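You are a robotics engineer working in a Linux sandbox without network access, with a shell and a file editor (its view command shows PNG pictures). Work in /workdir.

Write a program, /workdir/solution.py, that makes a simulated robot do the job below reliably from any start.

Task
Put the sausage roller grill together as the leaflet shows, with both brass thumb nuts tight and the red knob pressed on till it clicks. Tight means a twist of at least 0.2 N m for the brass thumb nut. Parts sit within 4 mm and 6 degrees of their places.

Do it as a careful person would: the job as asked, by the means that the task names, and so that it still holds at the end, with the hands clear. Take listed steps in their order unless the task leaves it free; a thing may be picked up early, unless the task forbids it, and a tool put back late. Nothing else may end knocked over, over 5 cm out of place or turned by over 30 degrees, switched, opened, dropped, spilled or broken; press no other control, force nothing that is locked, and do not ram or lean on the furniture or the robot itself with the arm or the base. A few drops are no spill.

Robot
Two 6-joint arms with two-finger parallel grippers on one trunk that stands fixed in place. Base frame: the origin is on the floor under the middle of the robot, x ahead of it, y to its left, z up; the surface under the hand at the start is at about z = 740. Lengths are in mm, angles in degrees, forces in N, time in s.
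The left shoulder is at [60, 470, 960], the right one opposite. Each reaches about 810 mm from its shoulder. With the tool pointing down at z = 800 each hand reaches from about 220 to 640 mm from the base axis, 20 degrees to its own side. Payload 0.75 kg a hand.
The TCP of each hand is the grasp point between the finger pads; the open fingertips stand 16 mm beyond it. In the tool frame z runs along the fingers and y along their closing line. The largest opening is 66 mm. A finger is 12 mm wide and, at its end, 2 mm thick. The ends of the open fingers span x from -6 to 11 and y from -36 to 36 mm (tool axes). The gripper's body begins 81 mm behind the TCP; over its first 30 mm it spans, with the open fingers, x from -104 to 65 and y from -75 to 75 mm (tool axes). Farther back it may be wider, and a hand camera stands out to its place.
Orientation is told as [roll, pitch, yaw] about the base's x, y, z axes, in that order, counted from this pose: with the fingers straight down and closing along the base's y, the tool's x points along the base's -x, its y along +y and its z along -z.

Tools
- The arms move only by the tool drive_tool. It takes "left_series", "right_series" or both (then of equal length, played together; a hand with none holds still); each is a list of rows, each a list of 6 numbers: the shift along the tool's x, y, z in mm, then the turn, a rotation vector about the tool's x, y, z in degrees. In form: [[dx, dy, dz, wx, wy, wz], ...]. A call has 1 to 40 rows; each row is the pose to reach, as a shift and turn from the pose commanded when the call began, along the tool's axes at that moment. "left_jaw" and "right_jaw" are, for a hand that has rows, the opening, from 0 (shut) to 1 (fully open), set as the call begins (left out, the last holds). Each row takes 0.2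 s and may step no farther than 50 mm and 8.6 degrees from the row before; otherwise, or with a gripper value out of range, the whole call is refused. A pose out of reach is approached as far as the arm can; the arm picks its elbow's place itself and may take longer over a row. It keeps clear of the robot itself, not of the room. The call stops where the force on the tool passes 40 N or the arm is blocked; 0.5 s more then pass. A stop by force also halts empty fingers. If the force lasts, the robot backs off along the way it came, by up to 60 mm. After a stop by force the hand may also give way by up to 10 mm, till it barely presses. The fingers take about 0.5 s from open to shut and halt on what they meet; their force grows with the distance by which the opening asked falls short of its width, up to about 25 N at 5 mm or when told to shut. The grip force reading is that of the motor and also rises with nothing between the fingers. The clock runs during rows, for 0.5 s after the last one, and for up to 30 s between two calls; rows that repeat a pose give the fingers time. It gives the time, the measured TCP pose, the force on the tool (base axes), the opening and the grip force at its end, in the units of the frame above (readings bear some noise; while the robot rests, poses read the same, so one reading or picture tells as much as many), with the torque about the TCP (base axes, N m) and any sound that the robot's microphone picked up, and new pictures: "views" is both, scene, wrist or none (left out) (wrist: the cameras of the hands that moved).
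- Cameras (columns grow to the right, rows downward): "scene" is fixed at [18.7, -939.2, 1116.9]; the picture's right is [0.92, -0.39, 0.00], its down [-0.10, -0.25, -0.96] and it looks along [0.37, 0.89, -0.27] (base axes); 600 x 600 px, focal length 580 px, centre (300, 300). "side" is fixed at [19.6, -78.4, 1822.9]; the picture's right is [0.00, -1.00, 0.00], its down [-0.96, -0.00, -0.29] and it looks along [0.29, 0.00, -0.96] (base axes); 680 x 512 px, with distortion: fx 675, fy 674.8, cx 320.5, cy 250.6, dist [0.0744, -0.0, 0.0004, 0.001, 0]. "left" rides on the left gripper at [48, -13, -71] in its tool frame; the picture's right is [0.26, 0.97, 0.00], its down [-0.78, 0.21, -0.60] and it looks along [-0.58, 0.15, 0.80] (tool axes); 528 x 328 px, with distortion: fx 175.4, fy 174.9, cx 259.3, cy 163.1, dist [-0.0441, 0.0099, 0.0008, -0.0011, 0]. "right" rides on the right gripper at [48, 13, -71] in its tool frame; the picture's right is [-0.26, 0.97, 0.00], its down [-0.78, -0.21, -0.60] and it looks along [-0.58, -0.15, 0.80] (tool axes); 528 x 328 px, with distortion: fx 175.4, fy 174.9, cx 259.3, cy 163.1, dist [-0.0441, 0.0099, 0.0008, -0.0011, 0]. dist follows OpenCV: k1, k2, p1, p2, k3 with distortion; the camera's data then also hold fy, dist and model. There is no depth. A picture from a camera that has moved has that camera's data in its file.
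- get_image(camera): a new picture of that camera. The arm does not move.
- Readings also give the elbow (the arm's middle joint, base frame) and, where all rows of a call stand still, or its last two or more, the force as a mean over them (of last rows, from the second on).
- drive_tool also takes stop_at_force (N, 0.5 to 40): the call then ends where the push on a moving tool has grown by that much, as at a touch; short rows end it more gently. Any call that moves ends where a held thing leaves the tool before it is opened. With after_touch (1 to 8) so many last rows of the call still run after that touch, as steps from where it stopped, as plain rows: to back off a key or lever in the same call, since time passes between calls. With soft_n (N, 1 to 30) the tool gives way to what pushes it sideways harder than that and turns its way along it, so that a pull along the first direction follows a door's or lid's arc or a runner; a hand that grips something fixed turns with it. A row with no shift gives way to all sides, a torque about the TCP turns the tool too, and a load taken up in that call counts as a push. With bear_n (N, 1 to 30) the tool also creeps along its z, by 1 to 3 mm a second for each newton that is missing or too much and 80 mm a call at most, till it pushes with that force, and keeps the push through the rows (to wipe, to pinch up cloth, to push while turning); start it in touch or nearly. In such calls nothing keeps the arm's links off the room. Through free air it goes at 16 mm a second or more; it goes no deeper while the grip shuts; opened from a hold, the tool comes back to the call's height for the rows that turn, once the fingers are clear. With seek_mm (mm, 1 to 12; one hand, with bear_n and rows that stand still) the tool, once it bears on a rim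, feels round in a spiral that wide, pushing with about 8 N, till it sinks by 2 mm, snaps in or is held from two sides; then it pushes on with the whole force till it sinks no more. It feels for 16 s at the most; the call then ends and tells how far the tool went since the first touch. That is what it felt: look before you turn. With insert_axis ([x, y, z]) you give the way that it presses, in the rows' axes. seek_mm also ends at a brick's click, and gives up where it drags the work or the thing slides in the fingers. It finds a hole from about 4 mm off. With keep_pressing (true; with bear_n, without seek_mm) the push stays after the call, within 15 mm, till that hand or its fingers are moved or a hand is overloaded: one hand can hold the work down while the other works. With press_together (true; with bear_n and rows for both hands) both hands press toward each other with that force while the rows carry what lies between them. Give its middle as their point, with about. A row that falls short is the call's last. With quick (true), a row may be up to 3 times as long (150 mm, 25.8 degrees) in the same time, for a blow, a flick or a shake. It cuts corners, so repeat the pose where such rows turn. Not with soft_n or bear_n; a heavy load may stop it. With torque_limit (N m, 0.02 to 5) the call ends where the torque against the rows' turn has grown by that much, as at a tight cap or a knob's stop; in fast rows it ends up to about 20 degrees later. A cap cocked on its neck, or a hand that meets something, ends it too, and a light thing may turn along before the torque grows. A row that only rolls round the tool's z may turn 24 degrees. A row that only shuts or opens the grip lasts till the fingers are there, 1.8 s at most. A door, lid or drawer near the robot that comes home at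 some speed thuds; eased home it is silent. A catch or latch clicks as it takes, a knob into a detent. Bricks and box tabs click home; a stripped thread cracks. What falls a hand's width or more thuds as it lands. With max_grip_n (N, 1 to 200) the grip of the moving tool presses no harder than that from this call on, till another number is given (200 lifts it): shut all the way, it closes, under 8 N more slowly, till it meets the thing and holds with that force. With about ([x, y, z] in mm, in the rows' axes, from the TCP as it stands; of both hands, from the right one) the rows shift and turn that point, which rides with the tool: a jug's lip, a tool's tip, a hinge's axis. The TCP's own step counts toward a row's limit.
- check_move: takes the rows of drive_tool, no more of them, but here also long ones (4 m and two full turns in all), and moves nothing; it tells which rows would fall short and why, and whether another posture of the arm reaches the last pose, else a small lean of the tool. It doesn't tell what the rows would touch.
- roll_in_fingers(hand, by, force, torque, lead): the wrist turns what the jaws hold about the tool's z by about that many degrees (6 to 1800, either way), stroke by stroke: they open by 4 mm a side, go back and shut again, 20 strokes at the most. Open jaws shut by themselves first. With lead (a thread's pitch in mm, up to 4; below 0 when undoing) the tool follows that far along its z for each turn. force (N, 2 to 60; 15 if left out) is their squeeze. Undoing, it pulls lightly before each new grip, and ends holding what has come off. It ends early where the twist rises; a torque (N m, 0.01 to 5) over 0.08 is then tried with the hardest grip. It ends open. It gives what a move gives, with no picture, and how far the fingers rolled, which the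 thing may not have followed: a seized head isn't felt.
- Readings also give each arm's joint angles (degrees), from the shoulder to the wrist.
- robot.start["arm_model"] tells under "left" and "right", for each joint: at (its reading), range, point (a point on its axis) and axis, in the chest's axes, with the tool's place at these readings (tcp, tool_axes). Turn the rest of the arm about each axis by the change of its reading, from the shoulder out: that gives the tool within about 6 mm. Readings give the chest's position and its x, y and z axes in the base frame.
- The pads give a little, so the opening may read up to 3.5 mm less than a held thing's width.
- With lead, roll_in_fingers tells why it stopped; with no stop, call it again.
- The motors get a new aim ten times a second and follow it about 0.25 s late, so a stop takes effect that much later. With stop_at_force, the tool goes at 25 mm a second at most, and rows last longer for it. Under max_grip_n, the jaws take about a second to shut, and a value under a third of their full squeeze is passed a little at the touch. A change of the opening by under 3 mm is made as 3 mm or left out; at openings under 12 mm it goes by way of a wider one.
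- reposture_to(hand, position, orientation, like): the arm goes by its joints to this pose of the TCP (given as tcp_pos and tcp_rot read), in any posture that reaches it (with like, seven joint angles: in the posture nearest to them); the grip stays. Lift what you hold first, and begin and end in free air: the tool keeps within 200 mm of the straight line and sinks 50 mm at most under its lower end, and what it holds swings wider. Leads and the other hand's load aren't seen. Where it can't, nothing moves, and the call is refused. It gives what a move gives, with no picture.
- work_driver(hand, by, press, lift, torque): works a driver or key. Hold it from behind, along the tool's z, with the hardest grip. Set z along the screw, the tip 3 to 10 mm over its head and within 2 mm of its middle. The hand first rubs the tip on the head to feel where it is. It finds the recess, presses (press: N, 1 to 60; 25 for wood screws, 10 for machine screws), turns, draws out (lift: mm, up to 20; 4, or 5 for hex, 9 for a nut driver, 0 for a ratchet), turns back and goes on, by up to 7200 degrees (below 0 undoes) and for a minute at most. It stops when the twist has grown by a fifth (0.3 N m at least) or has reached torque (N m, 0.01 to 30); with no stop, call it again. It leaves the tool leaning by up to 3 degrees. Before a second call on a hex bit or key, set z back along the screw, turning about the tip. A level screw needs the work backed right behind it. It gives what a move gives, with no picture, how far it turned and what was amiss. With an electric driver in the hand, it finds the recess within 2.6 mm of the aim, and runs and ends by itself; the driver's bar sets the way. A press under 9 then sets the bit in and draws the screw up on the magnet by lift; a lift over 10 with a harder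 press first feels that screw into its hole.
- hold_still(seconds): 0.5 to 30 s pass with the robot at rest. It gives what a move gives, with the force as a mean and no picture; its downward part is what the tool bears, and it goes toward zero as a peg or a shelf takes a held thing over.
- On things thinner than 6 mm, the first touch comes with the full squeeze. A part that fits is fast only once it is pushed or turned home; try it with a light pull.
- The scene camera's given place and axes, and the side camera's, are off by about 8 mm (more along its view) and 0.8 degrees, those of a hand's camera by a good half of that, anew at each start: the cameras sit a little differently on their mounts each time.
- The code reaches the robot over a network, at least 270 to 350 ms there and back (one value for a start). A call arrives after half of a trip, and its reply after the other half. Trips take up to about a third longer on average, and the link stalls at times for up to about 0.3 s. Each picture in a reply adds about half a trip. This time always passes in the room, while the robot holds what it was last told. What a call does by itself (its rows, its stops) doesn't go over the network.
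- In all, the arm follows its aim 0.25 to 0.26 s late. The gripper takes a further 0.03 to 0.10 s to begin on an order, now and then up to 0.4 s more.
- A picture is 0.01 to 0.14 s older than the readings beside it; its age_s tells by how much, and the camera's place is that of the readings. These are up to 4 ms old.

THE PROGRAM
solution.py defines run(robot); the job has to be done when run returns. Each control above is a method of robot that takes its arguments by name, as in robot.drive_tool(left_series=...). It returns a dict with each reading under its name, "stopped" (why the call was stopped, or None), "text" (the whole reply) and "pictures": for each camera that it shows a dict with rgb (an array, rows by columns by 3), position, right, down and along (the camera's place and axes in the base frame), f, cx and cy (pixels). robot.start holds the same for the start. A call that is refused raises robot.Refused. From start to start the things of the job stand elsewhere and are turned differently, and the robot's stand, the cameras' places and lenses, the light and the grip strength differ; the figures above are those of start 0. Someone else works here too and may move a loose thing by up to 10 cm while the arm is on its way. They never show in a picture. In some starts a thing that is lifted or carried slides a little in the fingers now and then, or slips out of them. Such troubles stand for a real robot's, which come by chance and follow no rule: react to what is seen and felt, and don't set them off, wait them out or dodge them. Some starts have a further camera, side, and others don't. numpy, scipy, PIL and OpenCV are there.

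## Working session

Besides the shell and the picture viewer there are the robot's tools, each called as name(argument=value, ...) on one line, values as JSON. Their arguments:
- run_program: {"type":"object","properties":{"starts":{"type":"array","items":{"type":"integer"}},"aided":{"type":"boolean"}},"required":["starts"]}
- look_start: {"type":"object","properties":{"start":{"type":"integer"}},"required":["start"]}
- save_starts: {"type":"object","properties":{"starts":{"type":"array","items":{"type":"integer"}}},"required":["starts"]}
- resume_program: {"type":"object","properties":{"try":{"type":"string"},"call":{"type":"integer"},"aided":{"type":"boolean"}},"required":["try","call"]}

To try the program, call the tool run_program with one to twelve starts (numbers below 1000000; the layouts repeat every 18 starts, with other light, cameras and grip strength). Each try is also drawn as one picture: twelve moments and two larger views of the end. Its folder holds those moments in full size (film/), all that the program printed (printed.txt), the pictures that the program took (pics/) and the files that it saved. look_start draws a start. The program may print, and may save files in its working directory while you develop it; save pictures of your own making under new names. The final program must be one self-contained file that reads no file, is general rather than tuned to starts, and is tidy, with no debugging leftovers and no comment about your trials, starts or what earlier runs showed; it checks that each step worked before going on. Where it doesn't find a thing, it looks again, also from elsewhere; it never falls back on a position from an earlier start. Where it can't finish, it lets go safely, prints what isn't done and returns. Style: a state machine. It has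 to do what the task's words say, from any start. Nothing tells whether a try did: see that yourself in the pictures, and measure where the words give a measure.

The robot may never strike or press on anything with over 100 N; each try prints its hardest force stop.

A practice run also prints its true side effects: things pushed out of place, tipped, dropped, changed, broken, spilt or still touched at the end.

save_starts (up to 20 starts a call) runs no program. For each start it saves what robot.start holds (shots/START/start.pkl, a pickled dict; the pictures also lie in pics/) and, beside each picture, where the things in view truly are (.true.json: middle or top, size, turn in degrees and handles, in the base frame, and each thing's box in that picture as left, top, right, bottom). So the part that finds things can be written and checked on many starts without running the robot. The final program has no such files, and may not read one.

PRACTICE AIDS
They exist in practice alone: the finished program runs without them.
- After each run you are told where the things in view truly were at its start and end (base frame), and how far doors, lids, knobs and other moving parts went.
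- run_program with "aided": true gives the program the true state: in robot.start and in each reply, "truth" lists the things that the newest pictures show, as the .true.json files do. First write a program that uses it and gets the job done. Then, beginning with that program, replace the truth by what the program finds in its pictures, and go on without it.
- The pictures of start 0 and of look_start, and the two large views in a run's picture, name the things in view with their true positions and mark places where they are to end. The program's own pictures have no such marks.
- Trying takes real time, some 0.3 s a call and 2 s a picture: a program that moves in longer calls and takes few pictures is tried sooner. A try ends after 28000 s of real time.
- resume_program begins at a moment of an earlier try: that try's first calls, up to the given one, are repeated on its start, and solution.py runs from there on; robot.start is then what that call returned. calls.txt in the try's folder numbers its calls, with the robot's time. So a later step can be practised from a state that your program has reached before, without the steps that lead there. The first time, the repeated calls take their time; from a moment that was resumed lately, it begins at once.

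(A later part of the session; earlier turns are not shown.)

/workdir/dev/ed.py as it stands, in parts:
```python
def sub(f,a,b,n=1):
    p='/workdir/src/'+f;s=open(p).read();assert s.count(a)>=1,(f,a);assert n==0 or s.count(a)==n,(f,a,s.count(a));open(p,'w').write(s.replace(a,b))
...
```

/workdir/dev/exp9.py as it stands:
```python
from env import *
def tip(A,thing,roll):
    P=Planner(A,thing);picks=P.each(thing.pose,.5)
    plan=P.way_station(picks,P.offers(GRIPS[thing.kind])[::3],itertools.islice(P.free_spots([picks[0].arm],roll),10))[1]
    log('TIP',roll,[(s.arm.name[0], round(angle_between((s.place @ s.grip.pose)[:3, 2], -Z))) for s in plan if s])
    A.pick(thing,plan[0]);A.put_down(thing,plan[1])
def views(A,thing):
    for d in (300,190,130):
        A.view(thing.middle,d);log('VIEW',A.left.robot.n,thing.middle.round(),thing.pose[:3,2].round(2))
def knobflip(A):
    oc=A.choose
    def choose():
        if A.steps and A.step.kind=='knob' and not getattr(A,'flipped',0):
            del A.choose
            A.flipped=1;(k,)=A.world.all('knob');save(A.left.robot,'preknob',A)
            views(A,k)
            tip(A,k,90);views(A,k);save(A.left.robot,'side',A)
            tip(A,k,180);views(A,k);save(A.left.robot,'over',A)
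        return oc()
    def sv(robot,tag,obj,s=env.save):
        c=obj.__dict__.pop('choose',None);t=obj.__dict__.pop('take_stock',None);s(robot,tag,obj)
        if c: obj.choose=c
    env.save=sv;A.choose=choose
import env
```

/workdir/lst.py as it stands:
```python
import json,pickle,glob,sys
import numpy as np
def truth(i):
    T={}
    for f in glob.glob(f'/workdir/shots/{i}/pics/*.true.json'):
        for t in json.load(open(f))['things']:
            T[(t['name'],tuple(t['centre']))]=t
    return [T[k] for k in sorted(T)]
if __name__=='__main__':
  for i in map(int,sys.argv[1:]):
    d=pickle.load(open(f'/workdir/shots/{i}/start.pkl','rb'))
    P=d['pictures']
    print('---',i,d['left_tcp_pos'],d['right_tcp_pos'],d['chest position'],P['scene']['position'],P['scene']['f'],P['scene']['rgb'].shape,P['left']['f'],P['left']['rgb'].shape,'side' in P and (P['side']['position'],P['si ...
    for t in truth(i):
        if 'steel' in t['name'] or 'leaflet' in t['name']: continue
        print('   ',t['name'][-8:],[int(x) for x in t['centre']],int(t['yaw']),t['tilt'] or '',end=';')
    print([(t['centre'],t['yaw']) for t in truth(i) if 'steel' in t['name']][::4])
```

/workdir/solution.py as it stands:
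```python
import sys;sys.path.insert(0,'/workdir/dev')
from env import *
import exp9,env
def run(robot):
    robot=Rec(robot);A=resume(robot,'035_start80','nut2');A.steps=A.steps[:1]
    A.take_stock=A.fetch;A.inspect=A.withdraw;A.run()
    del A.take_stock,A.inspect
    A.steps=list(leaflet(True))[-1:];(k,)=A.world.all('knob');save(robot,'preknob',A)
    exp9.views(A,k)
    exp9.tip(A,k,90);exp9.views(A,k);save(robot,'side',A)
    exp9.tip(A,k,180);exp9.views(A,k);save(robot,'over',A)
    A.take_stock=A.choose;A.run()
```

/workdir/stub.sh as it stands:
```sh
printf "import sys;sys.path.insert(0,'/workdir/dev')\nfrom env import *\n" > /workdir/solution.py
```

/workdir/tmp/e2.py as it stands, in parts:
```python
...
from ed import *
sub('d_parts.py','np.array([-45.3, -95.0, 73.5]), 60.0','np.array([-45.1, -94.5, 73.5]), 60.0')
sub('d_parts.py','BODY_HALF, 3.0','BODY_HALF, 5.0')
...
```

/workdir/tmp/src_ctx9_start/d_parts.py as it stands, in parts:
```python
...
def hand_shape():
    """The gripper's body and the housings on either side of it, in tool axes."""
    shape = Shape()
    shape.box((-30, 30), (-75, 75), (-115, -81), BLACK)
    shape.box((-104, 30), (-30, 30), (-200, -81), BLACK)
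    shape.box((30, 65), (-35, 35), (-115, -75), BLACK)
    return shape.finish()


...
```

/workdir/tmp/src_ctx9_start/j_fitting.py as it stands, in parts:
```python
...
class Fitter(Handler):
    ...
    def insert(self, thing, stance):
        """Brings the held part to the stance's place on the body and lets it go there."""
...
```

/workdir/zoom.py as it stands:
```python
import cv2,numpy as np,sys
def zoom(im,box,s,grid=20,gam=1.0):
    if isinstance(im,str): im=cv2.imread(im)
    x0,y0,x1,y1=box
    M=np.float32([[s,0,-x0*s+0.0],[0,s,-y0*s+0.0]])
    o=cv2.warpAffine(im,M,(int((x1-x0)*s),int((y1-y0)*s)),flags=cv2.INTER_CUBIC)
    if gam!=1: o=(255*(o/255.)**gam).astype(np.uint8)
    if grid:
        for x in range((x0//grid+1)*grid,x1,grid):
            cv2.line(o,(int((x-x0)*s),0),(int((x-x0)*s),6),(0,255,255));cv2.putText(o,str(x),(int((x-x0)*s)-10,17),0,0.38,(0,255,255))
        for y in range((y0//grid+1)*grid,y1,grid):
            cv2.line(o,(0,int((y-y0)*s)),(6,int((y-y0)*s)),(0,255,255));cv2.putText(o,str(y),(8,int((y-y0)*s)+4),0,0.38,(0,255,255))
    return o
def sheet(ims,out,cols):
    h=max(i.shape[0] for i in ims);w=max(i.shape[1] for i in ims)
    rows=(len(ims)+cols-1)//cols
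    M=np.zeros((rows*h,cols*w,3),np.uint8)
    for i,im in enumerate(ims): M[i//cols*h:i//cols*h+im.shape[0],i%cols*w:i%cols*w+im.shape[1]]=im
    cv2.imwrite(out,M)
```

```bash
cd /workdir; export OMP_NUM_THREADS=1 OPENBLAS_NUM_THREADS=1; cat dev/t7.py; cat dev/smoke.py; cat dev/env.py; cat dev/t58.py
```

```text
# offline planning on true layouts
from env import *
from lst import truth
def fake(s):
    class R: start=pickle.load(open(f'/workdir/shots/{s}/start.pkl','rb'))
    C=Cell(R);W=C.world;tr=truth(s);used=set()
    for t in W.things:
        c=[x for x in tr if {'roller':'steel'}.get(t.kind,t.kind) in x['name'] and id(x) not in used][0];used.add(id(c))
        P=flat(*c['centre'][:2],752,c['yaw']+90)
        if t.kind=='pan': P=P@frame(11.8*X)
        if t.kind=='roller': P=P@frame(21.5*Z)
        if t.kind=='nut' and c['tilt']: P=W.lying('nut',*c['centre'][:2],turn({2:-60,3:-90,7:0,16:-90}[s]*Z)@turn(c['tilt']*X))
        W.put(t,P,np.ones(6))
    return C
def desc(st):
    if st is None: return '.'
    T=st.place@st.grip.pose
    return f"{st.arm.name[0]}{angle_between(T[:3,2],-Z):.0f}"
if __name__=='__main__':
  for s in map(int,sys.argv[1:]):
    C=fake(s);W=C.world;B=C.body.pose;out=f'{s}:';t0=time.time()
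    slots=sorted(SLOTS,key=lambda x:-x*np.sign(B[:2,0]@(1,.5)))
    jobs=[(W.all('pan')[0],[(0,(-2.5,32.5,46)),(1.5,(-11,32.5,46)),(2.5,(-43,32.5,46))],70,6)]+[(r,[(0,(x,32.5,83.5))],42,4) for r,x in zip(W.all('roller'),slots)]+[(b,[(0,(0,y,108))],32,8) for b,y in zip(W.all('bar'),WALLS)]+[(b,[(0,(-90,y,126))],14,8) for b,y in zip(W.all('nut'),WALLS)]+[(W.all('knob')[0],[(0,(-45.3,-95,63)),(2,(-45.3,-95,69))],18,7)]
    for t,gs,lift,spare in jobs:
        P=Planner(C,t)
        try:
            out+=f' {t.kind[:2]}:'
            for _ in range(3):
                pl=P.plan([(c,B@frame(g)) for c,g in gs],lift,spare,3+8*_);out+='>'.join(map(desc,pl))
                if pl[-1]: break
                W.put(t,pl[1].place,np.ones(6))
            if t.kind in('pan','knob'): out+=f'{(inverse(B)@pl[-1].place)[(0,2)[t.kind=="knob"],3]:+.0f}w{pl[-1].grip.width:.0f}c{pl[-1].grip.cost:.0f}'
        except (Trouble,TypeError): out+="NONE"
        g=gs[0][1]
        if t.kind in POKES: st=P.best(P.offers(POKES[t.kind]),B@frame(g),10);out+='!'+(desc(st) if st.arm else 'NONE')
        if t.kind=='nut': g=(*g[:2],118.5);a,gr,hi,lo=P.strokes(B@frame(g));out+=f'@{a.name[0]}{angle_between(gr.pose[:3,2],-Z):.0f}/{hi-lo}'
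        W.put(t,B@frame(g),np.ones(6))
    print(out,round(time.time()-t0),flush=True)
# exercises the code paths with a perfect kinematic robot whose pictures always "fit" (no vision)
from t7 import *
import env
env.save=lambda *a:None
quiet='-v' not in sys.argv
if quiet: env.log=lambda *a:None
class Sim:
    Refused=type('Refused',(Exception,),{})
    def __init__(s,start): s.start=start;s.r=dict(start);s.r['text']='';s.r['stopped']=None;s.n=0;s.turns=0
    def get_image(s,camera): s.n+=1;return s.start|{'text':''}
    def drive_tool(s,**k):
        s.n+=1;h='left' if 'left_series' in k else 'right';arm=getattr(s.A,h);r=dict(s.r);r['stopped']=None
        rows=k[h+'_series'];assert 0<len(rows)<=40
        T=forward(arm.shoulder,arm.aim-lag(arm.goal,arm.lean))[0]
        r[h+'_tcp_pos']=T[:3,3];r[h+'_tcp_rot']=Rotation.from_matrix(T[:3,:3]@DOWN.T).as_euler('xyz',degrees=True)
        if h+'_jaw' in k:
            w=k[h+'_jaw']*66;t=s.A.thing
            if w==0 and t and t.shape.gap_to_box(apply(inverse(t.pose)@arm.pose,12*Z))<6 and arm.opening>5:
                w={'pan':26 if arm.opening>20 else 2.5,'roller':24,'bar':15,'nut':25,'knob':34}[t.kind]
            r[h+'_gripper_width']=w
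        r[h+'_ft_torque']=[0,0,0];r['text']='heard: snap' if len(rows)==13 else ''
        if 'torque_limit' in k:
            s.turns+=1
            if s.turns%8 in (0,6,7): r['stopped']='torque'
        elif s.turns and s.turns%8 in (0,6,7): r[h+'_ft_torque']=[0,0,.5]
        if s.turns and s.turns%8 in (0,5,6,7) and 'torque_limit' in k: s.A.world.put(s.A.thing,s.A.step.seat,np.ones(6),s.A.body)
        s.r=r;return r
for n in [int(a) for a in sys.argv[1:] if a!='-v']:
    C=fake(n);R=Sim(C.left.robot.start);A=Assembly(R);R.A=A
    for a,b in zip(A.world.things,C.world.things): A.world.put(a,b.pose,np.ones(6))
    for a in A.world.all('roller'): A.world.attach(a,A.cradle)
    A.survey=lambda:None
    def look(arm,thing=None,doubt=None): A.looker=arm;arm.take_picture();return True
    A.look=look;A.world.track=lambda *a:True;t0=time.time();A.run();print(n,'calls',R.n,round(time.time()-t0))
import sys,glob,pickle,time,os
sys.path[:0]=['/workdir','/workdir/dev']
from base0 import load,Rec,pose as read_pose,down
from zoom import zoom,sheet
for f in sorted(glob.glob('/workdir/src/[a-z]_*.py')): exec(compile(open(f).read(),f,'exec'))
np.set_printoptions(precision=2,suppress=True,linewidth=200)
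def draw(pic,E,s=2,im=None):
    if im is None: im=cv2.resize(np.clip(pic.rgb,0,255).astype(np.uint8)[...,::-1],None,fx=s,fy=s,interpolation=cv2.INTER_CUBIC)
    if E is None: return im
    w=getattr(E,'weight',np.ones(len(E.pixels)))
    for p,n,ww,t in zip(E.pixels,E.normals,w,E.telling):
        q=(p+.5)*s-.5;d=np.array([-n[1],n[0]])*s*.8
        cv2.line(im,tuple(((q-d)*8).astype(int)),tuple(((q+d)*8).astype(int)),((0,255,0) if t else (255,255,0)) if ww>.4 else (0,0,255),1,cv2.LINE_AA,3)
    return im
def log(*a):
    with open('log.txt' if '/runs/' in os.getcwd() else '/dev/stdout','a') as f: print(*a,file=f)
SHOTS=[]
def snap(C,A,tag='',s=1.0):
    W=C.world;E,_=W.edges(A,W.known());E.search(A.picture,4);E.weight=E.weigh(np.zeros(len(E.points)),1.)[0]
    im=draw(A.picture,E,s);cv2.putText(im,tag,(4,int(320*s)),0,.5,(0,255,255));SHOTS.append(im)
    for i in range(0,len(SHOTS),9): sheet(SHOTS[i:i+9],f'sheet{i//9}.png',3)
class Done(Exception): pass
class Replay:
    """replays a log; raises Done at its end or at call `upto`"""
    Refused=type('Refused',(Exception,),{})
    def __init__(s,run,upto=10**9): s.L=load(glob.glob(f'/workdir/runs/{run}*/log.pkl')[0]);s.start=s.L[0][2];s.i=0;s.upto=upto
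    def __getattr__(s,n):
        def f(**k):
            s.i+=1
            if s.i>=min(len(s.L),s.upto+1) or s.L[s.i][0]!=n: raise Done(f'{s.i} {n}')
            return s.L[s.i][2]
        return f
class Rec:
    def __init__(s,robot,n=0):
        s.r=robot;s.start=robot.start;s.Refused=robot.Refused;s.n=n;s.f=open('log.pkl','wb');pickle.dump(('start',{},robot.start),s.f)
    def __getattr__(s,n):
        def f(**k):
            s.n+=1;r=getattr(s.r,n)(**k);pickle.dump((n,k,r),s.f);s.f.flush();return r
        return f
def _shared():
    d={('S',k):v for k,v in SHAPES.items()}
    return d
def _pic(d): return Picture(d)
_init=Picture.__init__
def _keep(s,d): _init(s,d);s.data=d
Picture.__init__=_keep;Picture.__reduce__=lambda s:(_pic,(s.data,))
def save(robot,tag,obj):
    ids={id(v):k for k,v in _shared().items()};ids[id(robot)]='robot'
    class P(pickle.Pickler):
        def persistent_id(s,o): return ids.get(id(o))
    with open(f'cp_{tag}.pkl','wb') as f: P(f).dump((robot.n,obj))
    log('checkpoint',tag,'call',robot.n)
def resume(robot,run,tag):
    sh=_shared();sh['robot']=robot
    class U(pickle.Unpickler):
        def persistent_load(s,k): return sh[k]
        def find_class(s,m,n): return getattr(robot,'Refused',KeyError) if n=='Refused' else super().find_class(m,n)
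    n,obj=U(open(glob.glob(f'/workdir/runs/{run}*/cp_{tag}.pkl')[0],'rb')).load()
    if robot is not None: robot.n=n
    return obj
def extra(reply): return [l.strip() for l in reply['text'].split('\n') if l.strip() and not l.strip().startswith(('left_','right_','t:','chest'))]
ONLY=[]
def run(robot): Assembly(Rec(robot)).run()
def go_on(robot,run,tag,state,patch=None):
    robot=Rec(robot);A=resume(robot,run,tag)
    if patch: patch(A)
    A.take_stock=getattr(A,state);A.run()
from env import *
class R: pass
for run,tag in (('033_start63','trouble106'),('035_start75','trouble109'),('035_start84','trouble58')):
    r=R();r.Refused=KeyError;A=resume(r,run,tag);arm=A.left
    for t in A.world.known():
        if t.kind in('board',) or t is A.thing: continue
        pts=apply(inverse(arm.pose)@t.pose,t.shape.skin)
        for name,(sh,po) in zip(('f-','f+','hand'),arm.outfit(np.eye(4))):
            loc=apply(inverse(po),pts)
            d=np.min([(loc@pl[:,:3].T+pl[:,3]).max(1) for pl,*_ in sh.solids],axis=0)
            if d.min()<16:
                i=np.argsort(d)[:40:8];print(run,t.kind,name,d[i].round(1),pts[i].round().tolist())
    print(arm.joints.round(),arm.opening,A.body.pose[:3,3].round(),round(yaw_of(A.body.pose)),arm.pose[:3,3].round())
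```

```bash
cd /workdir; export OMP_NUM_THREADS=1 OPENBLAS_NUM_THREADS=1
python - <<'E'
import sys;sys.path.insert(0,'dev')
from ed import *
sub('d_parts.py','''    shape.box((30, 65), (-35, 35), (-115, -75), BLACK)
''','''    shape.box((-117, -104), (-30, 30), (-138, -102), BLACK)
    shape.box((30, 65), (-35, 35), (-115, -75), BLACK)
''')
E
cd dev; (python t7.py 0 1 2 3 4 5 6 7 8 > ../tmp/t7a.txt 2>&1 &) ; timeout 560 python t7.py 9 10 11 12 13 14 15 16 17 > ../tmp/t7b.txt 2>&1; sleep 10; cat ../tmp/t7a.txt ../tmp/t7b.txt
```

```text
0: pa:r0>r0-43w2c2!l12 ro:l20>l22 ro:l10>l61>r60>r10 ro:l0>l60>r70>r10 ro:l0>l60>r70>r10 ro:l0>l60>r70>r10 ba:r0>r0 ba:r20>r20 nu:r15>r15@l0/330.0 nu:r35>r35@r50/90.0 kn:r0>r0+63w35c0!r0 61
1: pa:r10>r10-2w26c0!r6 ro:l10>l31>r62>r36 ro:l20>l44 ro:l20>l36 ro:l20>l28 ro:l28>l28 ba:r20>r20 ba:r20>r20>l30>l30 nu:r0>r0@r0/330.0 nu:r30>r30@l0/324.0 kn:r0>r0+63w35c0!r0 46
2: pa:r0>r0-2w26c0!r0 ro:r41>r31 ro:l20>l62>r31>r14 ro:l20>l36 ro:l20>l28 ro:l22>l28 ba:r0>r0 ba:r20>r20 nu:r26>r30@r0/330.0 nu:r10>r10@l5/108.0 kn:r0>r0+63w35c0!r0 54
3: pa:r0>r0-3w26c0!r0 ro:l20>l36 ro:l20>l36 ro:l20>l28 ro:l10>l22 ro:l14>l22 ba:r0>r0 ba:r10>r10>.l20>l20 nu:l15>l0>.l55>l35@r0/330.0 nu:r20>r20@l0/330.0 kn:r0>r0+63w35c0!r0 62
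4: pa:r0>r0-2w26c0!r0 ro:r41>r30 ro:l30>l41 ro:l20>l36 ro:l20>l28 ro:l22>l28 ba:r0>r0 ba:r30>r30 nu:r0>r0@r0/330.0 nu:r10>r10@l0/330.0 kn:r0>r0+63w35c0!r0 50
5: pa:r0>r0-2w26c0!r0 ro:l22>l28 ro:l10>l31 ro:l10>l22 ro:l10>l22 ro:l10>l14 ba:r0>r0 ba:r20>r20>l40>l40 nu:r0>r0@r0/330.0 nu:r15>r15@l0/330.0 kn:r0>r0+63w35c0!r0 57
6: pa:r0>r0-2w26c0!r0 ro:l20>l44 ro:l20>l36 ro:l20>l28 ro:l10>l31 ro:l14>l22 ba:r0>r0 ba:r20>r20>l40>l40 nu:r10>r10@r0/324.0 nu:r20>r20@l0/324.0 kn:r0>r0+63w35c0!r0 50
7: pa:r10>r10-2w26c0!r6 ro:l10>l31>r62>r36 ro:l20>l44 ro:l20>l36 ro:l20>l28 ro:l28>l28 ba:r20>r20 ba:r10>r10>.l30>l30 nu:r45>r45>.r0>r0@r0/330.0 nu:r25>r25@l0/324.0 kn:r0>r0+63w35c0!r0 51
  fingers left 0.83
  fingers right 0.84
9: pa:r15>r15-43w26c0!l6 ro:l20>l36 ro:l20>l36 ro:l10>l31 ro:l10>l22 ro:l14>l22 ba:r20>r20 ba:r20>r20>l30>l30 nu:r5>r5@r0/324.0 nu:r15>r15>.l5>l5@l0/330.0 kn:r5>r5+63w35c0!r6 47
10: pa:r5>r5>.r5>r5-43w2c2!r0 ro:r41>r31 ro:l20>l62>r31>r14 ro:l10>l61>r70>r20 ro:l14>l61>r70>r10 ro:l22>l61>r60>r10 ba:r0>r0>.r40>r40 ba:r0>r0 nu:r45>r45@r50/54.0 nu:r15>r15@r20/108.0 kn:r5>r5>.l45>l45+63w35c0!l42 55
11: pa:r0>r0-2w26c0!r0 ro:l0>l10 ro:l0>l60>r70>r10 ro:l0>l60>r70>r10 ro:l0>l60>r70>r10 ro:l10>l60>r70>r10 ba:r20>r20>l30>l30 ba:r0>r0 nu:r15>r15@r15/108.0 nu:r0>r0@r0/330.0 kn:r15>r15+69w35c2!r24 48
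12: pa:r0>r0-3w26c0!r0 ro:l22>l28 ro:l10>l31 ro:l10>l22 ro:l10>l14 ro:l10>l14 ba:r0>r0 ba:r30>r30 nu:r0>r0@r0/330.0 nu:r15>r15@l0/330.0 kn:r0>r0+63w35c0!r0 57
13: pa:r0>r0-3w26c0!r0 ro:r41>r30 ro:l20>l36 ro:l20>l36 ro:l20>l28 ro:l14>l22 ba:r0>r0 ba:r0>r0>.r30>r30 nu:r0>r0@r0/324.0 nu:r15>r15@l0/324.0 kn:r0>r0+63w35c0!r0 51
14: pa:r0>r0-2w26c0!r0 ro:l10>l22 ro:l10>l61>r60>r10 ro:l0>l60>r70>r10 ro:l0>l60>r70>r10 ro:l22>l48>r46>r14 ba:r30>r30 ba:r0>r0 nu:r10>r10@r10/108.0 nu:r0>r0@r0/324.0 kn:r15>r15+69w35c2!r24 43
15: pa:r0>r0-2w26c0!r0 ro:r41>r31 ro:l20>l62>r31>r14 ro:l20>l36 ro:l20>l28 ro:l22>l28 ba:r0>r0 ba:r20>r20 nu:r0>r0@r0/330.0 nu:r10>r10@l5/108.0 kn:r0>r0+63w35c0!r0 50
16: pa:r0>r0-2w26c0!r0 ro:r36>r28 ro:r44>r22 ro:l20>l62>r31>r14 ro:l22>l61>r70>r10 ro:l28>l48>r46>r14 ba:r0>r0 ba:r0>r0>.r30>r30 nu:r39>r20@r0/330.0 nu:r15>r15@r15/108.0 kn:r0>r0+63w35c0!r0 43
17: pa:r25>r25-43w26c0!l0 ro:l10>l14 ro:l0>l10 ro:l0>l10 ro:l0>l10 ro:l0>l10 ba:r30>r30 ba:r0>r0>.l20>l20 nu:l10>l10@l0/330.0 nu:r0>r0>.l10>l10@l0/324.0 kn:r5>r5+63w35c0!r6 74
```

```bash
cd /workdir/dev; export OMP_NUM_THREADS=1 OPENBLAS_NUM_THREADS=1; grep -a "^8" ../tmp/t7a.txt; sed -i 's/A.survey=lambda:None/A.survey=lambda:None;A.tell_ends=lambda t:None/' smoke.py; (timeout 300 python smoke.py 0 2>&1 | tail -4) & (timeout 300 python smoke.py 7 2>&1 | tail -4); wait
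```

```text
8: pa:r0>r0-2w26c0!r0 ro:r41>r31 ro:l30>l41 ro:l20>l36 ro:l20>l28 ro:l22>l28 ba:r0>r0 ba:r0>r0>.r30>r30 nu:r0>r0@r0/330.0 nu:r15>r15@l0/324.0 kn:r0>r0+63w35c0!r0 51
Done: nut 2
Done: the knob
The grill is put together.
7 calls 409 54
Done: nut 2
Done: the knob
The grill is put together.
0 calls 527 73
```

```bash
cd /workdir; rm -rf tmp/src_038; cp -r src tmp/src_038; sh stub.sh; cat solution.py; df -h /workdir | tail -1; du -sh runs
```

```text
import sys;sys.path.insert(0,'/workdir/dev')
from env import *
/dev/vda        252G  9.0G   73G  12% /
7.2G	runs
```

run_program(starts=[76,82,126,136,137,140,142,129,133,143,135,128])

```text
start 76: the program ran to its end; ended at 1243 s after 546 calls; force stops 0; side effects: none; picture: runs/038_start76/film.png
truly, at the start (base frame, mm): roller grill body middle [461.0, -111.0, 818.0], turned -90.0 degrees; grease pan middle [489.0, -346.0, 762.0], turned -90.0 degrees; steel roller middle [337.0, 165.0, 774.0], turned -90.0 degrees; steel roller middle [395.0, 165.0, 774.0], turned -90.0 degrees; steel roller middle [453.0, 164.0, 774.0], turned -90.0 degrees; steel roller middle [511.0, 164.0, 774.0], turned -90.0 degrees; steel roller middle [569.0, 164.0, 774.0], turned -90.0 degrees; black keeper bar middle [599.0, -468.0, 757.0], turned -94.0 degrees; black keeper bar middle [490.0, -513.0, 757.0], turned -90.0 degrees; brass thumb nut middle [308.0, -251.0, 760.0], turned -76.0 degrees; brass thumb nut middle [352.0, -363.0, 760.0], turned 82.0 degrees; red heat knob middle [338.0, -499.0, 763.0], turned -147.0 degrees; roller cradle middle [452.0, 164.0, 764.0], turned -90.0 degrees; blue prep board middle [451.0, -111.0, 746.0], turned -90.0 degrees
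truly, at the end (base frame, mm): roller grill body middle [461.0, -111.0, 818.0], turned -90.0 degrees; grease pan middle [447.0, -79.0, 808.0], turned -91.0 degrees; steel roller middle [428.0, -80.0, 836.0], turned -90.0 degrees; steel roller middle [462.0, -77.0, 836.0], turned -90.0 degrees; steel roller middle [495.0, -80.0, 836.0], turned -90.0 degrees; steel roller middle [528.0, -78.0, 836.0], turned -90.0 degrees; steel roller middle [396.0, -80.0, 836.0], turned -90.0 degrees; black keeper bar middle [460.0, -163.0, 865.0], turned -91.0 degrees; black keeper bar middle [461.0, 6.0, 865.0], turned 90.0 degrees; brass thumb nut middle [371.0, -163.0, 879.0], turned -67.0 degrees; brass thumb nut middle [371.0, 7.0, 879.0], turned 31.0 degrees; red heat knob middle [416.0, -205.0, 826.0], turned -37.0 degrees; roller cradle middle [451.0, 164.0, 764.0], turned -90.0 degrees; blue prep board middle [451.0, -111.0, 746.0], turned -90.0 degrees
Done: the pan
Done: roller 1
Trouble in fetch: stopped in row 4 (left hand): the held thing left the tool; the commanded pose is now the measured one
Done: roller 2
Done: roller 3
Done: roller 4
Done: roller 5
Done: bar 1
Done: bar 2
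Done: nut 1
Done: nut 2
Done: the knob
The grill is put together.

start 82: the program ran to its end; ended at 1867 s after 927 calls; force stops 0; side effects: none; picture: runs/038_start82/film.png
truly, at the start (base frame, mm): roller grill body middle [533.0, -95.0, 818.0], turned 80.0 degrees; grease pan middle [549.0, -346.0, 762.0], turned -90.0 degrees; steel roller middle [392.0, 163.0, 774.0], turned -90.0 degrees; steel roller middle [450.0, 163.0, 774.0], turned -90.0 degrees; steel roller middle [508.0, 164.0, 774.0], turned -90.0 degrees; steel roller middle [566.0, 164.0, 774.0], turned -90.0 degrees; steel roller middle [624.0, 165.0, 774.0], turned -90.0 degrees; black keeper bar middle [552.0, -463.0, 757.0], turned -90.0 degrees; black keeper bar middle [553.0, -513.0, 757.0], turned -90.0 degrees; brass thumb nut middle [381.0, 9.0, 760.0], turned 5.0 degrees; brass thumb nut middle [405.0, -506.0, 760.0], turned -64.0 degrees; red heat knob middle [390.0, -377.0, 763.0], turned 43.0 degrees; roller cradle middle [507.0, 164.0, 764.0], turned -90.0 degrees; blue prep board middle [509.0, -111.0, 746.0], turned -90.0 degrees
truly, at the end (base frame, mm): roller grill body middle [534.0, -95.0, 818.0], turned 80.0 degrees; grease pan middle [541.0, -128.0, 808.0], turned 80.0 degrees; steel roller middle [496.0, -122.0, 836.0], turned 80.0 degrees; steel roller middle [529.0, -126.0, 836.0], turned 80.0 degrees; steel roller middle [561.0, -132.0, 836.0], turned -100.0 degrees; steel roller middle [593.0, -140.0, 836.0], turned -100.0 degrees; steel roller middle [463.0, -116.0, 836.0], turned 80.0 degrees; black keeper bar middle [542.0, -44.0, 865.0], turned -100.0 degrees; black keeper bar middle [513.0, -212.0, 865.0], turned -100.0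 degrees; brass thumb nut middle [631.0, -60.0, 879.0], turned -52.0 degrees; brass thumb nut middle [601.0, -227.0, 879.0], turned -67.0 degrees; red heat knob middle [595.0, -10.0, 826.0], turned 95.0 degrees; roller cradle middle [506.0, 164.0, 764.0], turned -89.0 degrees
Done: the pan
Done: roller 1
Done: roller 2
Done: roller 3
Done: roller 4
Done: roller 5
Trouble in fetch: the bar has been moved
Done: bar 1
Done: bar 2
Trouble in fasten: the fingers did not get to the nut
Trouble in fasten: the fingers did not get to the nut
Done: nut 1
Done: nut 2
Done: the knob
The grill is put together.

start 126: the program ran to its end; ended at 1402 s after 672 calls; force stops 0; side effects: none; picture: runs/038_start126/film.png
truly, at the start (base frame, mm): roller grill body middle [412.0, -67.0, 818.0], turned 167.0 degrees; grease pan middle [448.0, -295.0, 762.0], turned -90.0 degrees; steel roller middle [295.0, 215.0, 774.0], turned -90.0 degrees; steel roller middle [353.0, 215.0, 774.0], turned -90.0 degrees; steel roller middle [411.0, 215.0, 774.0], turned -90.0 degrees; steel roller middle [469.0, 215.0, 774.0], turned -90.0 degrees; steel roller middle [527.0, 215.0, 774.0], turned -90.0 degrees; black keeper bar middle [450.0, -412.0, 757.0], turned -90.0 degrees; black keeper bar middle [450.0, -462.0, 757.0], turned -90.0 degrees; brass thumb nut middle [266.0, -227.0, 760.0], turned -48.0 degrees; brass thumb nut middle [272.0, -346.0, 760.0], turned 149.0 degrees; red heat knob middle [293.0, -439.0, 763.0], turned -131.0 degrees; roller cradle middle [410.0, 215.0, 764.0], turned -90.0 degrees; blue prep board middle [410.0, -60.0, 746.0], turned -90.0 degrees; roller grill leaflet middle [692.0, -14.0, 873.0], turned -88.0 degrees
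truly, at the end (base frame, mm): roller grill body middle [413.0, -67.0, 818.0], turned 167.0 degrees; grease pan middle [448.0, -61.0, 808.0], turned 168.0 degrees; steel roller middle [429.0, -138.0, 836.0], turned 167.0 degrees; steel roller middle [438.0, -106.0, 836.0], turned 167.0 degrees; steel roller middle [450.0, -41.0, 836.0], turned 167.0 degrees; steel roller middle [460.0, -10.0, 836.0], turned -13.0 degrees; steel roller middle [445.0, -74.0, 836.0], turned 167.0 degrees; black keeper bar middle [362.0, -55.0, 865.0], turned -13.0 degrees; black keeper bar middle [526.0, -93.0, 865.0], turned 167.0 degrees; brass thumb nut middle [381.0, 33.0, 879.0], turned -127.0 degrees; brass thumb nut middle [547.0, -4.0, 879.0], turned 52.0 degrees; red heat knob middle [330.0, -2.0, 826.0], turned -142.0 degrees; roller cradle middle [412.0, 216.0, 764.0], turned -90.0 degrees
Done: the pan
Done: roller 1
Done: roller 2
Done: roller 3
Done: roller 4
Done: roller 5
Done: bar 1
Done: bar 2
Done: nut 1
Done: nut 2
Done: the knob
The grill is put together.

start 136: the program ran to its end; ended at 1947 s after 930 calls; force stops 0; side effects: none; picture: runs/038_start136/film.png
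truly, at the start (base frame, mm): roller grill body middle [533.0, -95.0, 818.0], turned 80.0 degrees; grease pan middle [549.0, -346.0, 762.0], turned -90.0 degrees; steel roller middle [392.0, 163.0, 774.0], turned -90.0 degrees; steel roller middle [450.0, 163.0, 774.0], turned -90.0 degrees; steel roller middle [508.0, 164.0, 774.0], turned -90.0 degrees; steel roller middle [566.0, 164.0, 774.0], turned -90.0 degrees; steel roller middle [624.0, 165.0, 774.0], turned -90.0 degrees; black keeper bar middle [552.0, -463.0, 757.0], turned -90.0 degrees; black keeper bar middle [553.0, -513.0, 757.0], turned -90.0 degrees; brass thumb nut middle [381.0, 9.0, 760.0], turned 5.0 degrees; brass thumb nut middle [405.0, -506.0, 760.0], turned -64.0 degrees; red heat knob middle [390.0, -377.0, 763.0], turned 43.0 degrees; roller cradle middle [507.0, 164.0, 764.0], turned -90.0 degrees; blue prep board middle [509.0, -111.0, 746.0], turned -90.0 degrees
truly, at the end (base frame, mm): roller grill body middle [534.0, -96.0, 818.0], turned 80.0 degrees; grease pan middle [541.0, -129.0, 808.0], turned 79.0 degrees; steel roller middle [494.0, -123.0, 836.0], turned 80.0 degrees; steel roller middle [529.0, -126.0, 836.0], turned -100.0 degrees; steel roller middle [561.0, -133.0, 836.0], turned -100.0 degrees; steel roller middle [593.0, -139.0, 836.0], turned -100.0 degrees; steel roller middle [462.0, -117.0, 836.0], turned 80.0 degrees; black keeper bar middle [543.0, -44.0, 865.0], turned -101.0 degrees; black keeper bar middle [511.0, -212.0, 865.0], turned -101.0 degrees; brass thumb nut middle [632.0, -61.0, 879.0], turned -42.0 degrees; brass thumb nut middle [601.0, -228.0, 879.0], turned -27.0 degrees; red heat knob middle [595.0, -11.0, 826.0], turned 59.0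 degrees; roller cradle middle [507.0, 164.0, 764.0], turned -90.0 degrees
Done: the pan
Done: roller 1
Done: roller 2
Trouble in fetch: stopped in row 3 (left hand): the held thing left the tool; the commanded pose is now the measured one
Done: roller 3
Done: roller 4
Done: roller 5
Done: bar 1
Done: bar 2
Done: nut 1
Trouble in fasten: the fingers did not get to the nut
Done: nut 2
Done: the knob
The grill is put together.

start 137: the program ran to its end; ended at 1300 s after 587 calls; force stops 0; side effects: none; picture: runs/038_start137/film.png
truly, at the start (base frame, mm): roller grill body middle [438.0, -54.0, 818.0], turned 26.0 degrees; grease pan middle [498.0, -295.0, 762.0], turned -90.0 degrees; steel roller middle [345.0, 215.0, 774.0], turned -90.0 degrees; steel roller middle [403.0, 215.0, 774.0], turned -90.0 degrees; steel roller middle [461.0, 215.0, 774.0], turned -90.0 degrees; steel roller middle [519.0, 215.0, 774.0], turned -90.0 degrees; steel roller middle [577.0, 215.0, 774.0], turned -90.0 degrees; black keeper bar middle [500.0, -412.0, 757.0], turned -90.0 degrees; black keeper bar middle [491.0, -463.0, 757.0], turned -90.0 degrees; brass thumb nut middle [320.0, -235.0, 760.0], turned -142.0 degrees; brass thumb nut middle [342.0, -320.0, 760.0], turned -90.0 degrees; red heat knob middle [345.0, -395.0, 763.0], turned -90.0 degrees; roller cradle middle [460.0, 215.0, 764.0], turned -90.0 degrees; blue prep board middle [460.0, -60.0, 746.0], turned -90.0 degrees
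truly, at the end (base frame, mm): roller grill body middle [438.0, -55.0, 818.0], turned 25.0 degrees; grease pan middle [415.0, -81.0, 808.0], turned 26.0 degrees; steel roller middle [394.0, -39.0, 836.0], turned 25.0 degrees; steel roller middle [380.0, -9.0, 836.0], turned 25.0 degrees; steel roller middle [408.0, -68.0, 836.0], turned -155.0 degrees; steel roller middle [422.0, -98.0, 836.0], turned -155.0 degrees; steel roller middle [436.0, -129.0, 836.0], turned 25.0 degrees; black keeper bar middle [485.0, -33.0, 865.0], turned -155.0 degrees; black keeper bar middle [333.0, -105.0, 865.0], turned 25.0 degrees; brass thumb nut middle [524.0, -113.0, 879.0], turned -132.0 degrees; brass thumb nut middle [371.0, -186.0, 879.0], turned -100.0 degrees; red heat knob middle [543.0, -55.0, 826.0], turned -15.0 degrees; roller cradle middle [460.0, 215.0, 764.0], turned -90.0 degrees
Done: the pan
Done: roller 1
Done: roller 2
Done: roller 3
Done: roller 4
Done: roller 5
Done: bar 1
Done: bar 2
Done: nut 1
Done: nut 2
Done: the knob
The grill is put together.

start 140: the program ran to its end; ended at 1433 s after 655 calls; force stops 1, the hardest at 40 N; side effects: none; picture: runs/038_start140/film.png
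truly, at the start (base frame, mm): roller grill body middle [478.0, -78.0, 818.0], turned 11.0 degrees; grease pan middle [498.0, -345.0, 762.0], turned -90.0 degrees; steel roller middle [345.0, 165.0, 774.0], turned -90.0 degrees; steel roller middle [403.0, 165.0, 774.0], turned -90.0 degrees; steel roller middle [461.0, 165.0, 774.0], turned -90.0 degrees; steel roller middle [519.0, 165.0, 774.0], turned -90.0 degrees; steel roller middle [577.0, 165.0, 774.0], turned -90.0 degrees; black keeper bar middle [500.0, -462.0, 757.0], turned -90.0 degrees; black keeper bar middle [500.0, -512.0, 757.0], turned -90.0 degrees; brass thumb nut middle [306.0, -284.0, 760.0], turned 27.0 degrees; brass thumb nut middle [342.0, -370.0, 760.0], turned -90.0 degrees; red heat knob middle [345.0, -445.0, 763.0], turned -90.0 degrees; roller cradle middle [460.0, 165.0, 764.0], turned -90.0 degrees; blue prep board middle [460.0, -110.0, 746.0], turned -90.0 degrees
truly, at the end (base frame, mm): roller grill body middle [477.0, -79.0, 818.0], turned 10.0 degrees; grease pan middle [448.0, -98.0, 808.0], turned 11.0 degrees; steel roller middle [450.0, -117.0, 836.0], turned -170.0 degrees; steel roller middle [438.0, -52.0, 836.0], turned 10.0 degrees; steel roller middle [432.0, -20.0, 836.0], turned 10.0 degrees; steel roller middle [446.0, -84.0, 836.0], turned -170.0 degrees; steel roller middle [456.0, -149.0, 836.0], turned 10.0 degrees; black keeper bar middle [528.0, -69.0, 865.0], turned 10.0 degrees; black keeper bar middle [362.0, -100.0, 865.0], turned 10.0 degrees; brass thumb nut middle [545.0, -158.0, 879.0], turned -90.0 degrees; brass thumb nut middle [378.0, -189.0, 879.0], turned -85.0 degrees; red heat knob middle [578.0, -106.0, 826.0], turned -142.0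 degrees; roller cradle middle [460.0, 165.0, 764.0], turned -90.0 degrees; blue prep board middle [460.0, -110.0, 746.0], turned -90.0 degrees
Trouble in fetch: the pan has been moved
Done: the pan
Done: roller 1
Done: roller 2
Done: roller 3
Done: roller 4
Done: roller 5
Done: bar 1
Done: bar 2
Done: nut 1
Done: nut 2
Trouble in fasten: stopped in row 12 (right hand): the force on the tool passed its limit at 40 N (the readings are from after the stop); the commanded pose is now the measured one
Done: the knob
The grill is put together.

start 142: the program ran to its end; ended at 1602 s after 749 calls; force stops 0; side effects: none; picture: runs/038_start142/film.png
truly, at the start (base frame, mm): roller grill body middle [534.0, -161.0, 818.0], turned -93.0 degrees; grease pan middle [548.0, -395.0, 762.0], turned -90.0 degrees; steel roller middle [395.0, 115.0, 774.0], turned -90.0 degrees; steel roller middle [453.0, 115.0, 774.0], turned -90.0 degrees; steel roller middle [511.0, 115.0, 774.0], turned -90.0 degrees; steel roller middle [569.0, 115.0, 774.0], turned -90.0 degrees; steel roller middle [627.0, 115.0, 774.0], turned -90.0 degrees; black keeper bar middle [550.0, -512.0, 757.0], turned -90.0 degrees; black keeper bar middle [550.0, -562.0, 757.0], turned -90.0 degrees; brass thumb nut middle [341.0, -169.0, 752.0], turned -151.0 degrees; brass thumb nut middle [376.0, -427.0, 760.0], turned -146.0 degrees; red heat knob middle [365.0, -501.0, 763.0], turned 44.0 degrees; roller cradle middle [510.0, 115.0, 764.0], turned -90.0 degrees; blue prep board middle [510.0, -160.0, 746.0], turned -90.0 degrees
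truly, at the end (base frame, mm): roller grill body middle [532.0, -163.0, 818.0], turned -93.0 degrees; grease pan middle [520.0, -129.0, 808.0], turned -93.0 degrees; steel roller middle [468.0, -127.0, 836.0], turned -92.0 degrees; steel roller middle [501.0, -128.0, 836.0], turned -92.0 degrees; steel roller middle [533.0, -129.0, 836.0], turned -93.0 degrees; steel roller middle [567.0, -131.0, 836.0], turned -92.0 degrees; steel roller middle [600.0, -134.0, 836.0], turned -92.0 degrees; black keeper bar middle [529.0, -214.0, 865.0], turned -93.0 degrees; black keeper bar middle [537.0, -46.0, 865.0], turned 88.0 degrees; brass thumb nut middle [440.0, -211.0, 879.0], turned -158.0 degrees; brass thumb nut middle [447.0, -41.0, 879.0], turned -88.0 degrees; red heat knob middle [483.0, -255.0, 826.0], turned 152.0 degrees; blue prep board middle [510.0, -160.0, 746.0], turned -90.0 degrees
Done: the pan
Done: roller 1
Done: roller 2
Done: roller 3
Done: roller 4
Done: roller 5
Done: bar 1
Trouble in fit: the bar lies too badly in the fingers
Trouble in fit: bar 2 is not in its place
Done: bar 2
Done: nut 1
Done: nut 2
Done: the knob
The grill is put together.

start 129: the program ran to its end; ended at 1186 s after 511 calls; force stops 0; side effects: none; picture: runs/038_start129/film.png
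truly, at the start (base frame, mm): roller grill body middle [466.0, -63.0, 818.0], turned -91.0 degrees; grease pan middle [490.0, -298.0, 762.0], turned -91.0 degrees; steel roller middle [345.0, 215.0, 774.0], turned -91.0 degrees; steel roller middle [403.0, 214.0, 774.0], turned -91.0 degrees; steel roller middle [461.0, 213.0, 774.0], turned -91.0 degrees; steel roller middle [519.0, 212.0, 774.0], turned -91.0 degrees; steel roller middle [577.0, 211.0, 774.0], turned -91.0 degrees; black keeper bar middle [450.0, -419.0, 757.0], turned 87.0 degrees; black keeper bar middle [489.0, -465.0, 757.0], turned -91.0 degrees; brass thumb nut middle [282.0, -82.0, 753.0], turned 88.0 degrees; brass thumb nut middle [333.0, -320.0, 760.0], turned -91.0 degrees; red heat knob middle [331.0, -369.0, 763.0], turned -16.0 degrees; roller cradle middle [460.0, 213.0, 764.0], turned -91.0 degrees; blue prep board middle [456.0, -62.0, 746.0], turned -91.0 degrees
truly, at the end (base frame, mm): roller grill body middle [463.0, -58.0, 818.0], turned -91.0 degrees; grease pan middle [450.0, -26.0, 808.0], turned -92.0 degrees; steel roller middle [431.0, -26.0, 836.0], turned 89.0 degrees; steel roller middle [464.0, -25.0, 836.0], turned -91.0 degrees; steel roller middle [497.0, -26.0, 836.0], turned -91.0 degrees; steel roller middle [530.0, -28.0, 836.0], turned -91.0 degrees; steel roller middle [398.0, -26.0, 836.0], turned -91.0 degrees; black keeper bar middle [461.0, -111.0, 865.0], turned 89.0 degrees; black keeper bar middle [465.0, 60.0, 865.0], turned -91.0 degrees; brass thumb nut middle [372.0, -109.0, 879.0], turned 130.0 degrees; brass thumb nut middle [375.0, 61.0, 879.0], turned -143.0 degrees; red heat knob middle [416.0, -152.0, 826.0], turned 63.0 degrees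; roller cradle middle [459.0, 215.0, 764.0], turned -91.0 degrees
Done: the pan
Done: roller 1
Done: roller 2
Done: roller 3
Trouble in fetch: the roller has been moved
Done: roller 4
Done: roller 5
Done: bar 1
Done: bar 2
Done: nut 1
Done: nut 2
Done: the knob
The grill is put together.

start 133: the program ran to its end; ended at 1136 s after 495 calls; force stops 0; side effects: none; picture: runs/038_start133/film.png
truly, at the start (base frame, mm): roller grill body middle [520.0, -61.0, 818.0], turned -90.0 degrees; grease pan middle [548.0, -295.0, 762.0], turned -90.0 degrees; steel roller middle [395.0, 215.0, 774.0], turned -90.0 degrees; steel roller middle [453.0, 215.0, 774.0], turned -90.0 degrees; steel roller middle [511.0, 215.0, 774.0], turned -90.0 degrees; steel roller middle [569.0, 215.0, 774.0], turned -90.0 degrees; steel roller middle [627.0, 215.0, 774.0], turned -90.0 degrees; black keeper bar middle [550.0, -412.0, 757.0], turned -90.0 degrees; black keeper bar middle [560.0, -458.0, 757.0], turned -100.0 degrees; brass thumb nut middle [384.0, -515.0, 754.0], turned -1.0 degrees; brass thumb nut middle [400.0, -335.0, 760.0], turned -63.0 degrees; red heat knob middle [412.0, -413.0, 763.0], turned 171.0 degrees; roller cradle middle [510.0, 215.0, 764.0], turned -90.0 degrees; blue prep board middle [510.0, -60.0, 746.0], turned -90.0 degrees
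truly, at the end (base frame, mm): roller grill body middle [518.0, -57.0, 818.0], turned -90.0 degrees; grease pan middle [504.0, -24.0, 808.0], turned -90.0 degrees; steel roller middle [485.0, -26.0, 836.0], turned 90.0 degrees; steel roller middle [518.0, -25.0, 836.0], turned -90.0 degrees; steel roller middle [551.0, -25.0, 836.0], turned -90.0 degrees; steel roller middle [584.0, -25.0, 836.0], turned -90.0 degrees; steel roller middle [452.0, -25.0, 836.0], turned -90.0 degrees; black keeper bar middle [517.0, -109.0, 865.0], turned -90.0 degrees; black keeper bar middle [518.0, 61.0, 865.0], turned 90.0 degrees; brass thumb nut middle [428.0, 60.0, 879.0], turned 174.0 degrees; brass thumb nut middle [428.0, -110.0, 879.0], turned -175.0 degrees; red heat knob middle [473.0, -152.0, 826.0], turned -98.0 degrees; roller cradle middle [507.0, 218.0, 764.0], turned -90.0 degrees
Done: the pan
Done: roller 1
Done: roller 2
Done: roller 3
Done: roller 4
Done: roller 5
Done: bar 1
Done: bar 2
Trouble in fetch: the nut has been moved
Done: nut 1
Done: nut 2
Done: the knob
The grill is put together.

start 143: the program ran to its end; ended at 1229 s after 516 calls; force stops 1, the hardest at 40 N; side effects: none; picture: runs/038_start143/film.png
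truly, at the start (base frame, mm): roller grill body middle [457.0, 62.0, 818.0], turned -91.0 degrees; grease pan middle [483.0, -173.0, 762.0], turned -91.0 degrees; steel roller middle [335.0, 339.0, 774.0], turned -91.0 degrees; steel roller middle [393.0, 339.0, 774.0], turned -91.0 degrees; steel roller middle [451.0, 338.0, 774.0], turned -91.0 degrees; steel roller middle [509.0, 337.0, 774.0], turned -91.0 degrees; steel roller middle [567.0, 336.0, 774.0], turned -91.0 degrees; black keeper bar middle [507.0, -289.0, 757.0], turned 91.0 degrees; black keeper bar middle [482.0, -340.0, 757.0], turned -91.0 degrees; brass thumb nut middle [311.0, -13.0, 760.0], turned -92.0 degrees; brass thumb nut middle [338.0, -283.0, 760.0], turned 130.0 degrees; red heat knob middle [335.0, -344.0, 763.0], turned -62.0 degrees; blue prep board middle [447.0, 63.0, 746.0], turned -91.0 degrees; roller cradle middle [451.0, 338.0, 764.0], turned -91.0 degrees
truly, at the end (base frame, mm): roller grill body middle [457.0, 62.0, 818.0], turned -91.0 degrees; grease pan middle [445.0, 94.0, 808.0], turned -91.0 degrees; steel roller middle [425.0, 95.0, 836.0], turned -91.0 degrees; steel roller middle [458.0, 94.0, 836.0], turned -91.0 degrees; steel roller middle [491.0, 94.0, 836.0], turned -91.0 degrees; steel roller middle [524.0, 94.0, 836.0], turned 89.0 degrees; steel roller middle [392.0, 96.0, 836.0], turned -91.0 degrees; black keeper bar middle [457.0, 11.0, 865.0], turned 89.0 degrees; black keeper bar middle [459.0, 179.0, 865.0], turned 89.0 degrees; brass thumb nut middle [367.0, 11.0, 879.0], turned -143.0 degrees; brass thumb nut middle [369.0, 181.0, 879.0], turned 33.0 degrees; red heat knob middle [411.0, -31.0, 826.0], turned 48.0 degrees; roller cradle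 middle [451.0, 338.0, 764.0], turned -91.0 degrees
Done: the pan
Done: roller 1
Done: roller 2
Done: roller 3
Done: roller 4
Done: roller 5
Done: bar 1
Trouble in fetch: stopped in row 1 (right hand): the force on the tool passed its limit at 40 N (the readings are from after the stop); the commanded pose is now the measured one
Done: bar 2
Trouble in fasten: the fingers did not get to the nut
Done: nut 1
Done: nut 2
Done: the knob
The grill is put together.

start 135: the program ran to its end; ended at 1167 s after 523 calls; force stops 0; side effects: none; picture: runs/038_start135/film.png
truly, at the start (base frame, mm): roller grill body middle [520.0, -11.0, 818.0], turned -90.0 degrees; grease pan middle [548.0, -245.0, 762.0], turned -90.0 degrees; steel roller middle [395.0, 265.0, 774.0], turned -90.0 degrees; steel roller middle [453.0, 265.0, 774.0], turned -90.0 degrees; steel roller middle [511.0, 265.0, 774.0], turned -90.0 degrees; steel roller middle [569.0, 265.0, 774.0], turned -90.0 degrees; steel roller middle [627.0, 265.0, 774.0], turned -90.0 degrees; black keeper bar middle [550.0, -362.0, 757.0], turned -90.0 degrees; black keeper bar middle [550.0, -412.0, 757.0], turned -90.0 degrees; brass thumb nut middle [377.0, -103.0, 760.0], turned -84.0 degrees; brass thumb nut middle [374.0, -342.0, 760.0], turned -152.0 degrees; red heat knob middle [407.0, -406.0, 763.0], turned -86.0 degrees; roller cradle middle [510.0, 265.0, 764.0], turned -90.0 degrees; blue prep board middle [510.0, -10.0, 746.0], turned -90.0 degrees
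truly, at the end (base frame, mm): roller grill body middle [521.0, -11.0, 818.0], turned -90.0 degrees; grease pan middle [508.0, 21.0, 808.0], turned -90.0 degrees; steel roller middle [487.0, 23.0, 836.0], turned -90.0 degrees; steel roller middle [521.0, 23.0, 836.0], turned -90.0 degrees; steel roller middle [554.0, 23.0, 836.0], turned -90.0 degrees; steel roller middle [587.0, 21.0, 836.0], turned -90.0 degrees; steel roller middle [455.0, 22.0, 836.0], turned -90.0 degrees; black keeper bar middle [521.0, -64.0, 865.0], turned -90.0 degrees; black keeper bar middle [521.0, 106.0, 865.0], turned 90.0 degrees; brass thumb nut middle [431.0, -63.0, 879.0], turned -103.0 degrees; brass thumb nut middle [431.0, 107.0, 879.0], turned -52.0 degrees; red heat knob middle [476.0, -105.0, 826.0], turned -6.0 degrees; roller cradle middle [511.0, 265.0, 764.0], turned -90.0 degrees
Done: the pan
Done: roller 1
Done: roller 2
Done: roller 3
Done: roller 4
Done: roller 5
Done: bar 1
Done: bar 2
Done: nut 1
Done: nut 2
Done: the knob
The grill is put together.

start 128: the program ran to its end; ended at 1253 s after 583 calls; force stops 0; side effects: none; picture: runs/038_start128/film.png
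truly, at the start (base frame, mm): roller grill body middle [470.0, -111.0, 818.0], turned -90.0 degrees; grease pan middle [498.0, -345.0, 762.0], turned -90.0 degrees; steel roller middle [345.0, 165.0, 774.0], turned -90.0 degrees; steel roller middle [403.0, 165.0, 774.0], turned -90.0 degrees; steel roller middle [461.0, 165.0, 774.0], turned -90.0 degrees; steel roller middle [519.0, 165.0, 774.0], turned -90.0 degrees; steel roller middle [577.0, 165.0, 774.0], turned -90.0 degrees; black keeper bar middle [500.0, -462.0, 757.0], turned -90.0 degrees; black keeper bar middle [500.0, -512.0, 757.0], turned -90.0 degrees; brass thumb nut middle [290.0, -43.0, 752.0], turned -127.0 degrees; brass thumb nut middle [317.0, -406.0, 760.0], turned 131.0 degrees; red heat knob middle [348.0, -477.0, 763.0], turned -113.0 degrees; blue prep board middle [460.0, -110.0, 746.0], turned -90.0 degrees; roller cradle middle [460.0, 165.0, 764.0], turned -90.0 degrees
truly, at the end (base frame, mm): roller grill body middle [469.0, -110.0, 818.0], turned -90.0 degrees; grease pan middle [457.0, -76.0, 808.0], turned -90.0 degrees; steel roller middle [437.0, -78.0, 836.0], turned 90.0 degrees; steel roller middle [470.0, -77.0, 836.0], turned -90.0 degrees; steel roller middle [503.0, -79.0, 836.0], turned -90.0 degrees; steel roller middle [536.0, -77.0, 836.0], turned -90.0 degrees; steel roller middle [404.0, -77.0, 836.0], turned -90.0 degrees; black keeper bar middle [469.0, -163.0, 865.0], turned -90.0 degrees; black keeper bar middle [471.0, 8.0, 865.0], turned 90.0 degrees; brass thumb nut middle [379.0, -162.0, 879.0], turned 106.0 degrees; brass thumb nut middle [380.0, 8.0, 879.0], turned -115.0 degrees; red heat knob middle [424.0, -204.0, 826.0], turned -3.0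 degrees; roller cradle middle [460.0, 165.0, 764.0], turned -90.0 degrees; blue prep board middle [460.0, -110.0, 746.0], turned -90.0 degrees
Done: the pan
Done: roller 1
Done: roller 2
Done: roller 3
Done: roller 4
Done: roller 5
Done: bar 1
Done: bar 2
Done: nut 1
Done: nut 2
Done: the knob
The grill is put together.
```

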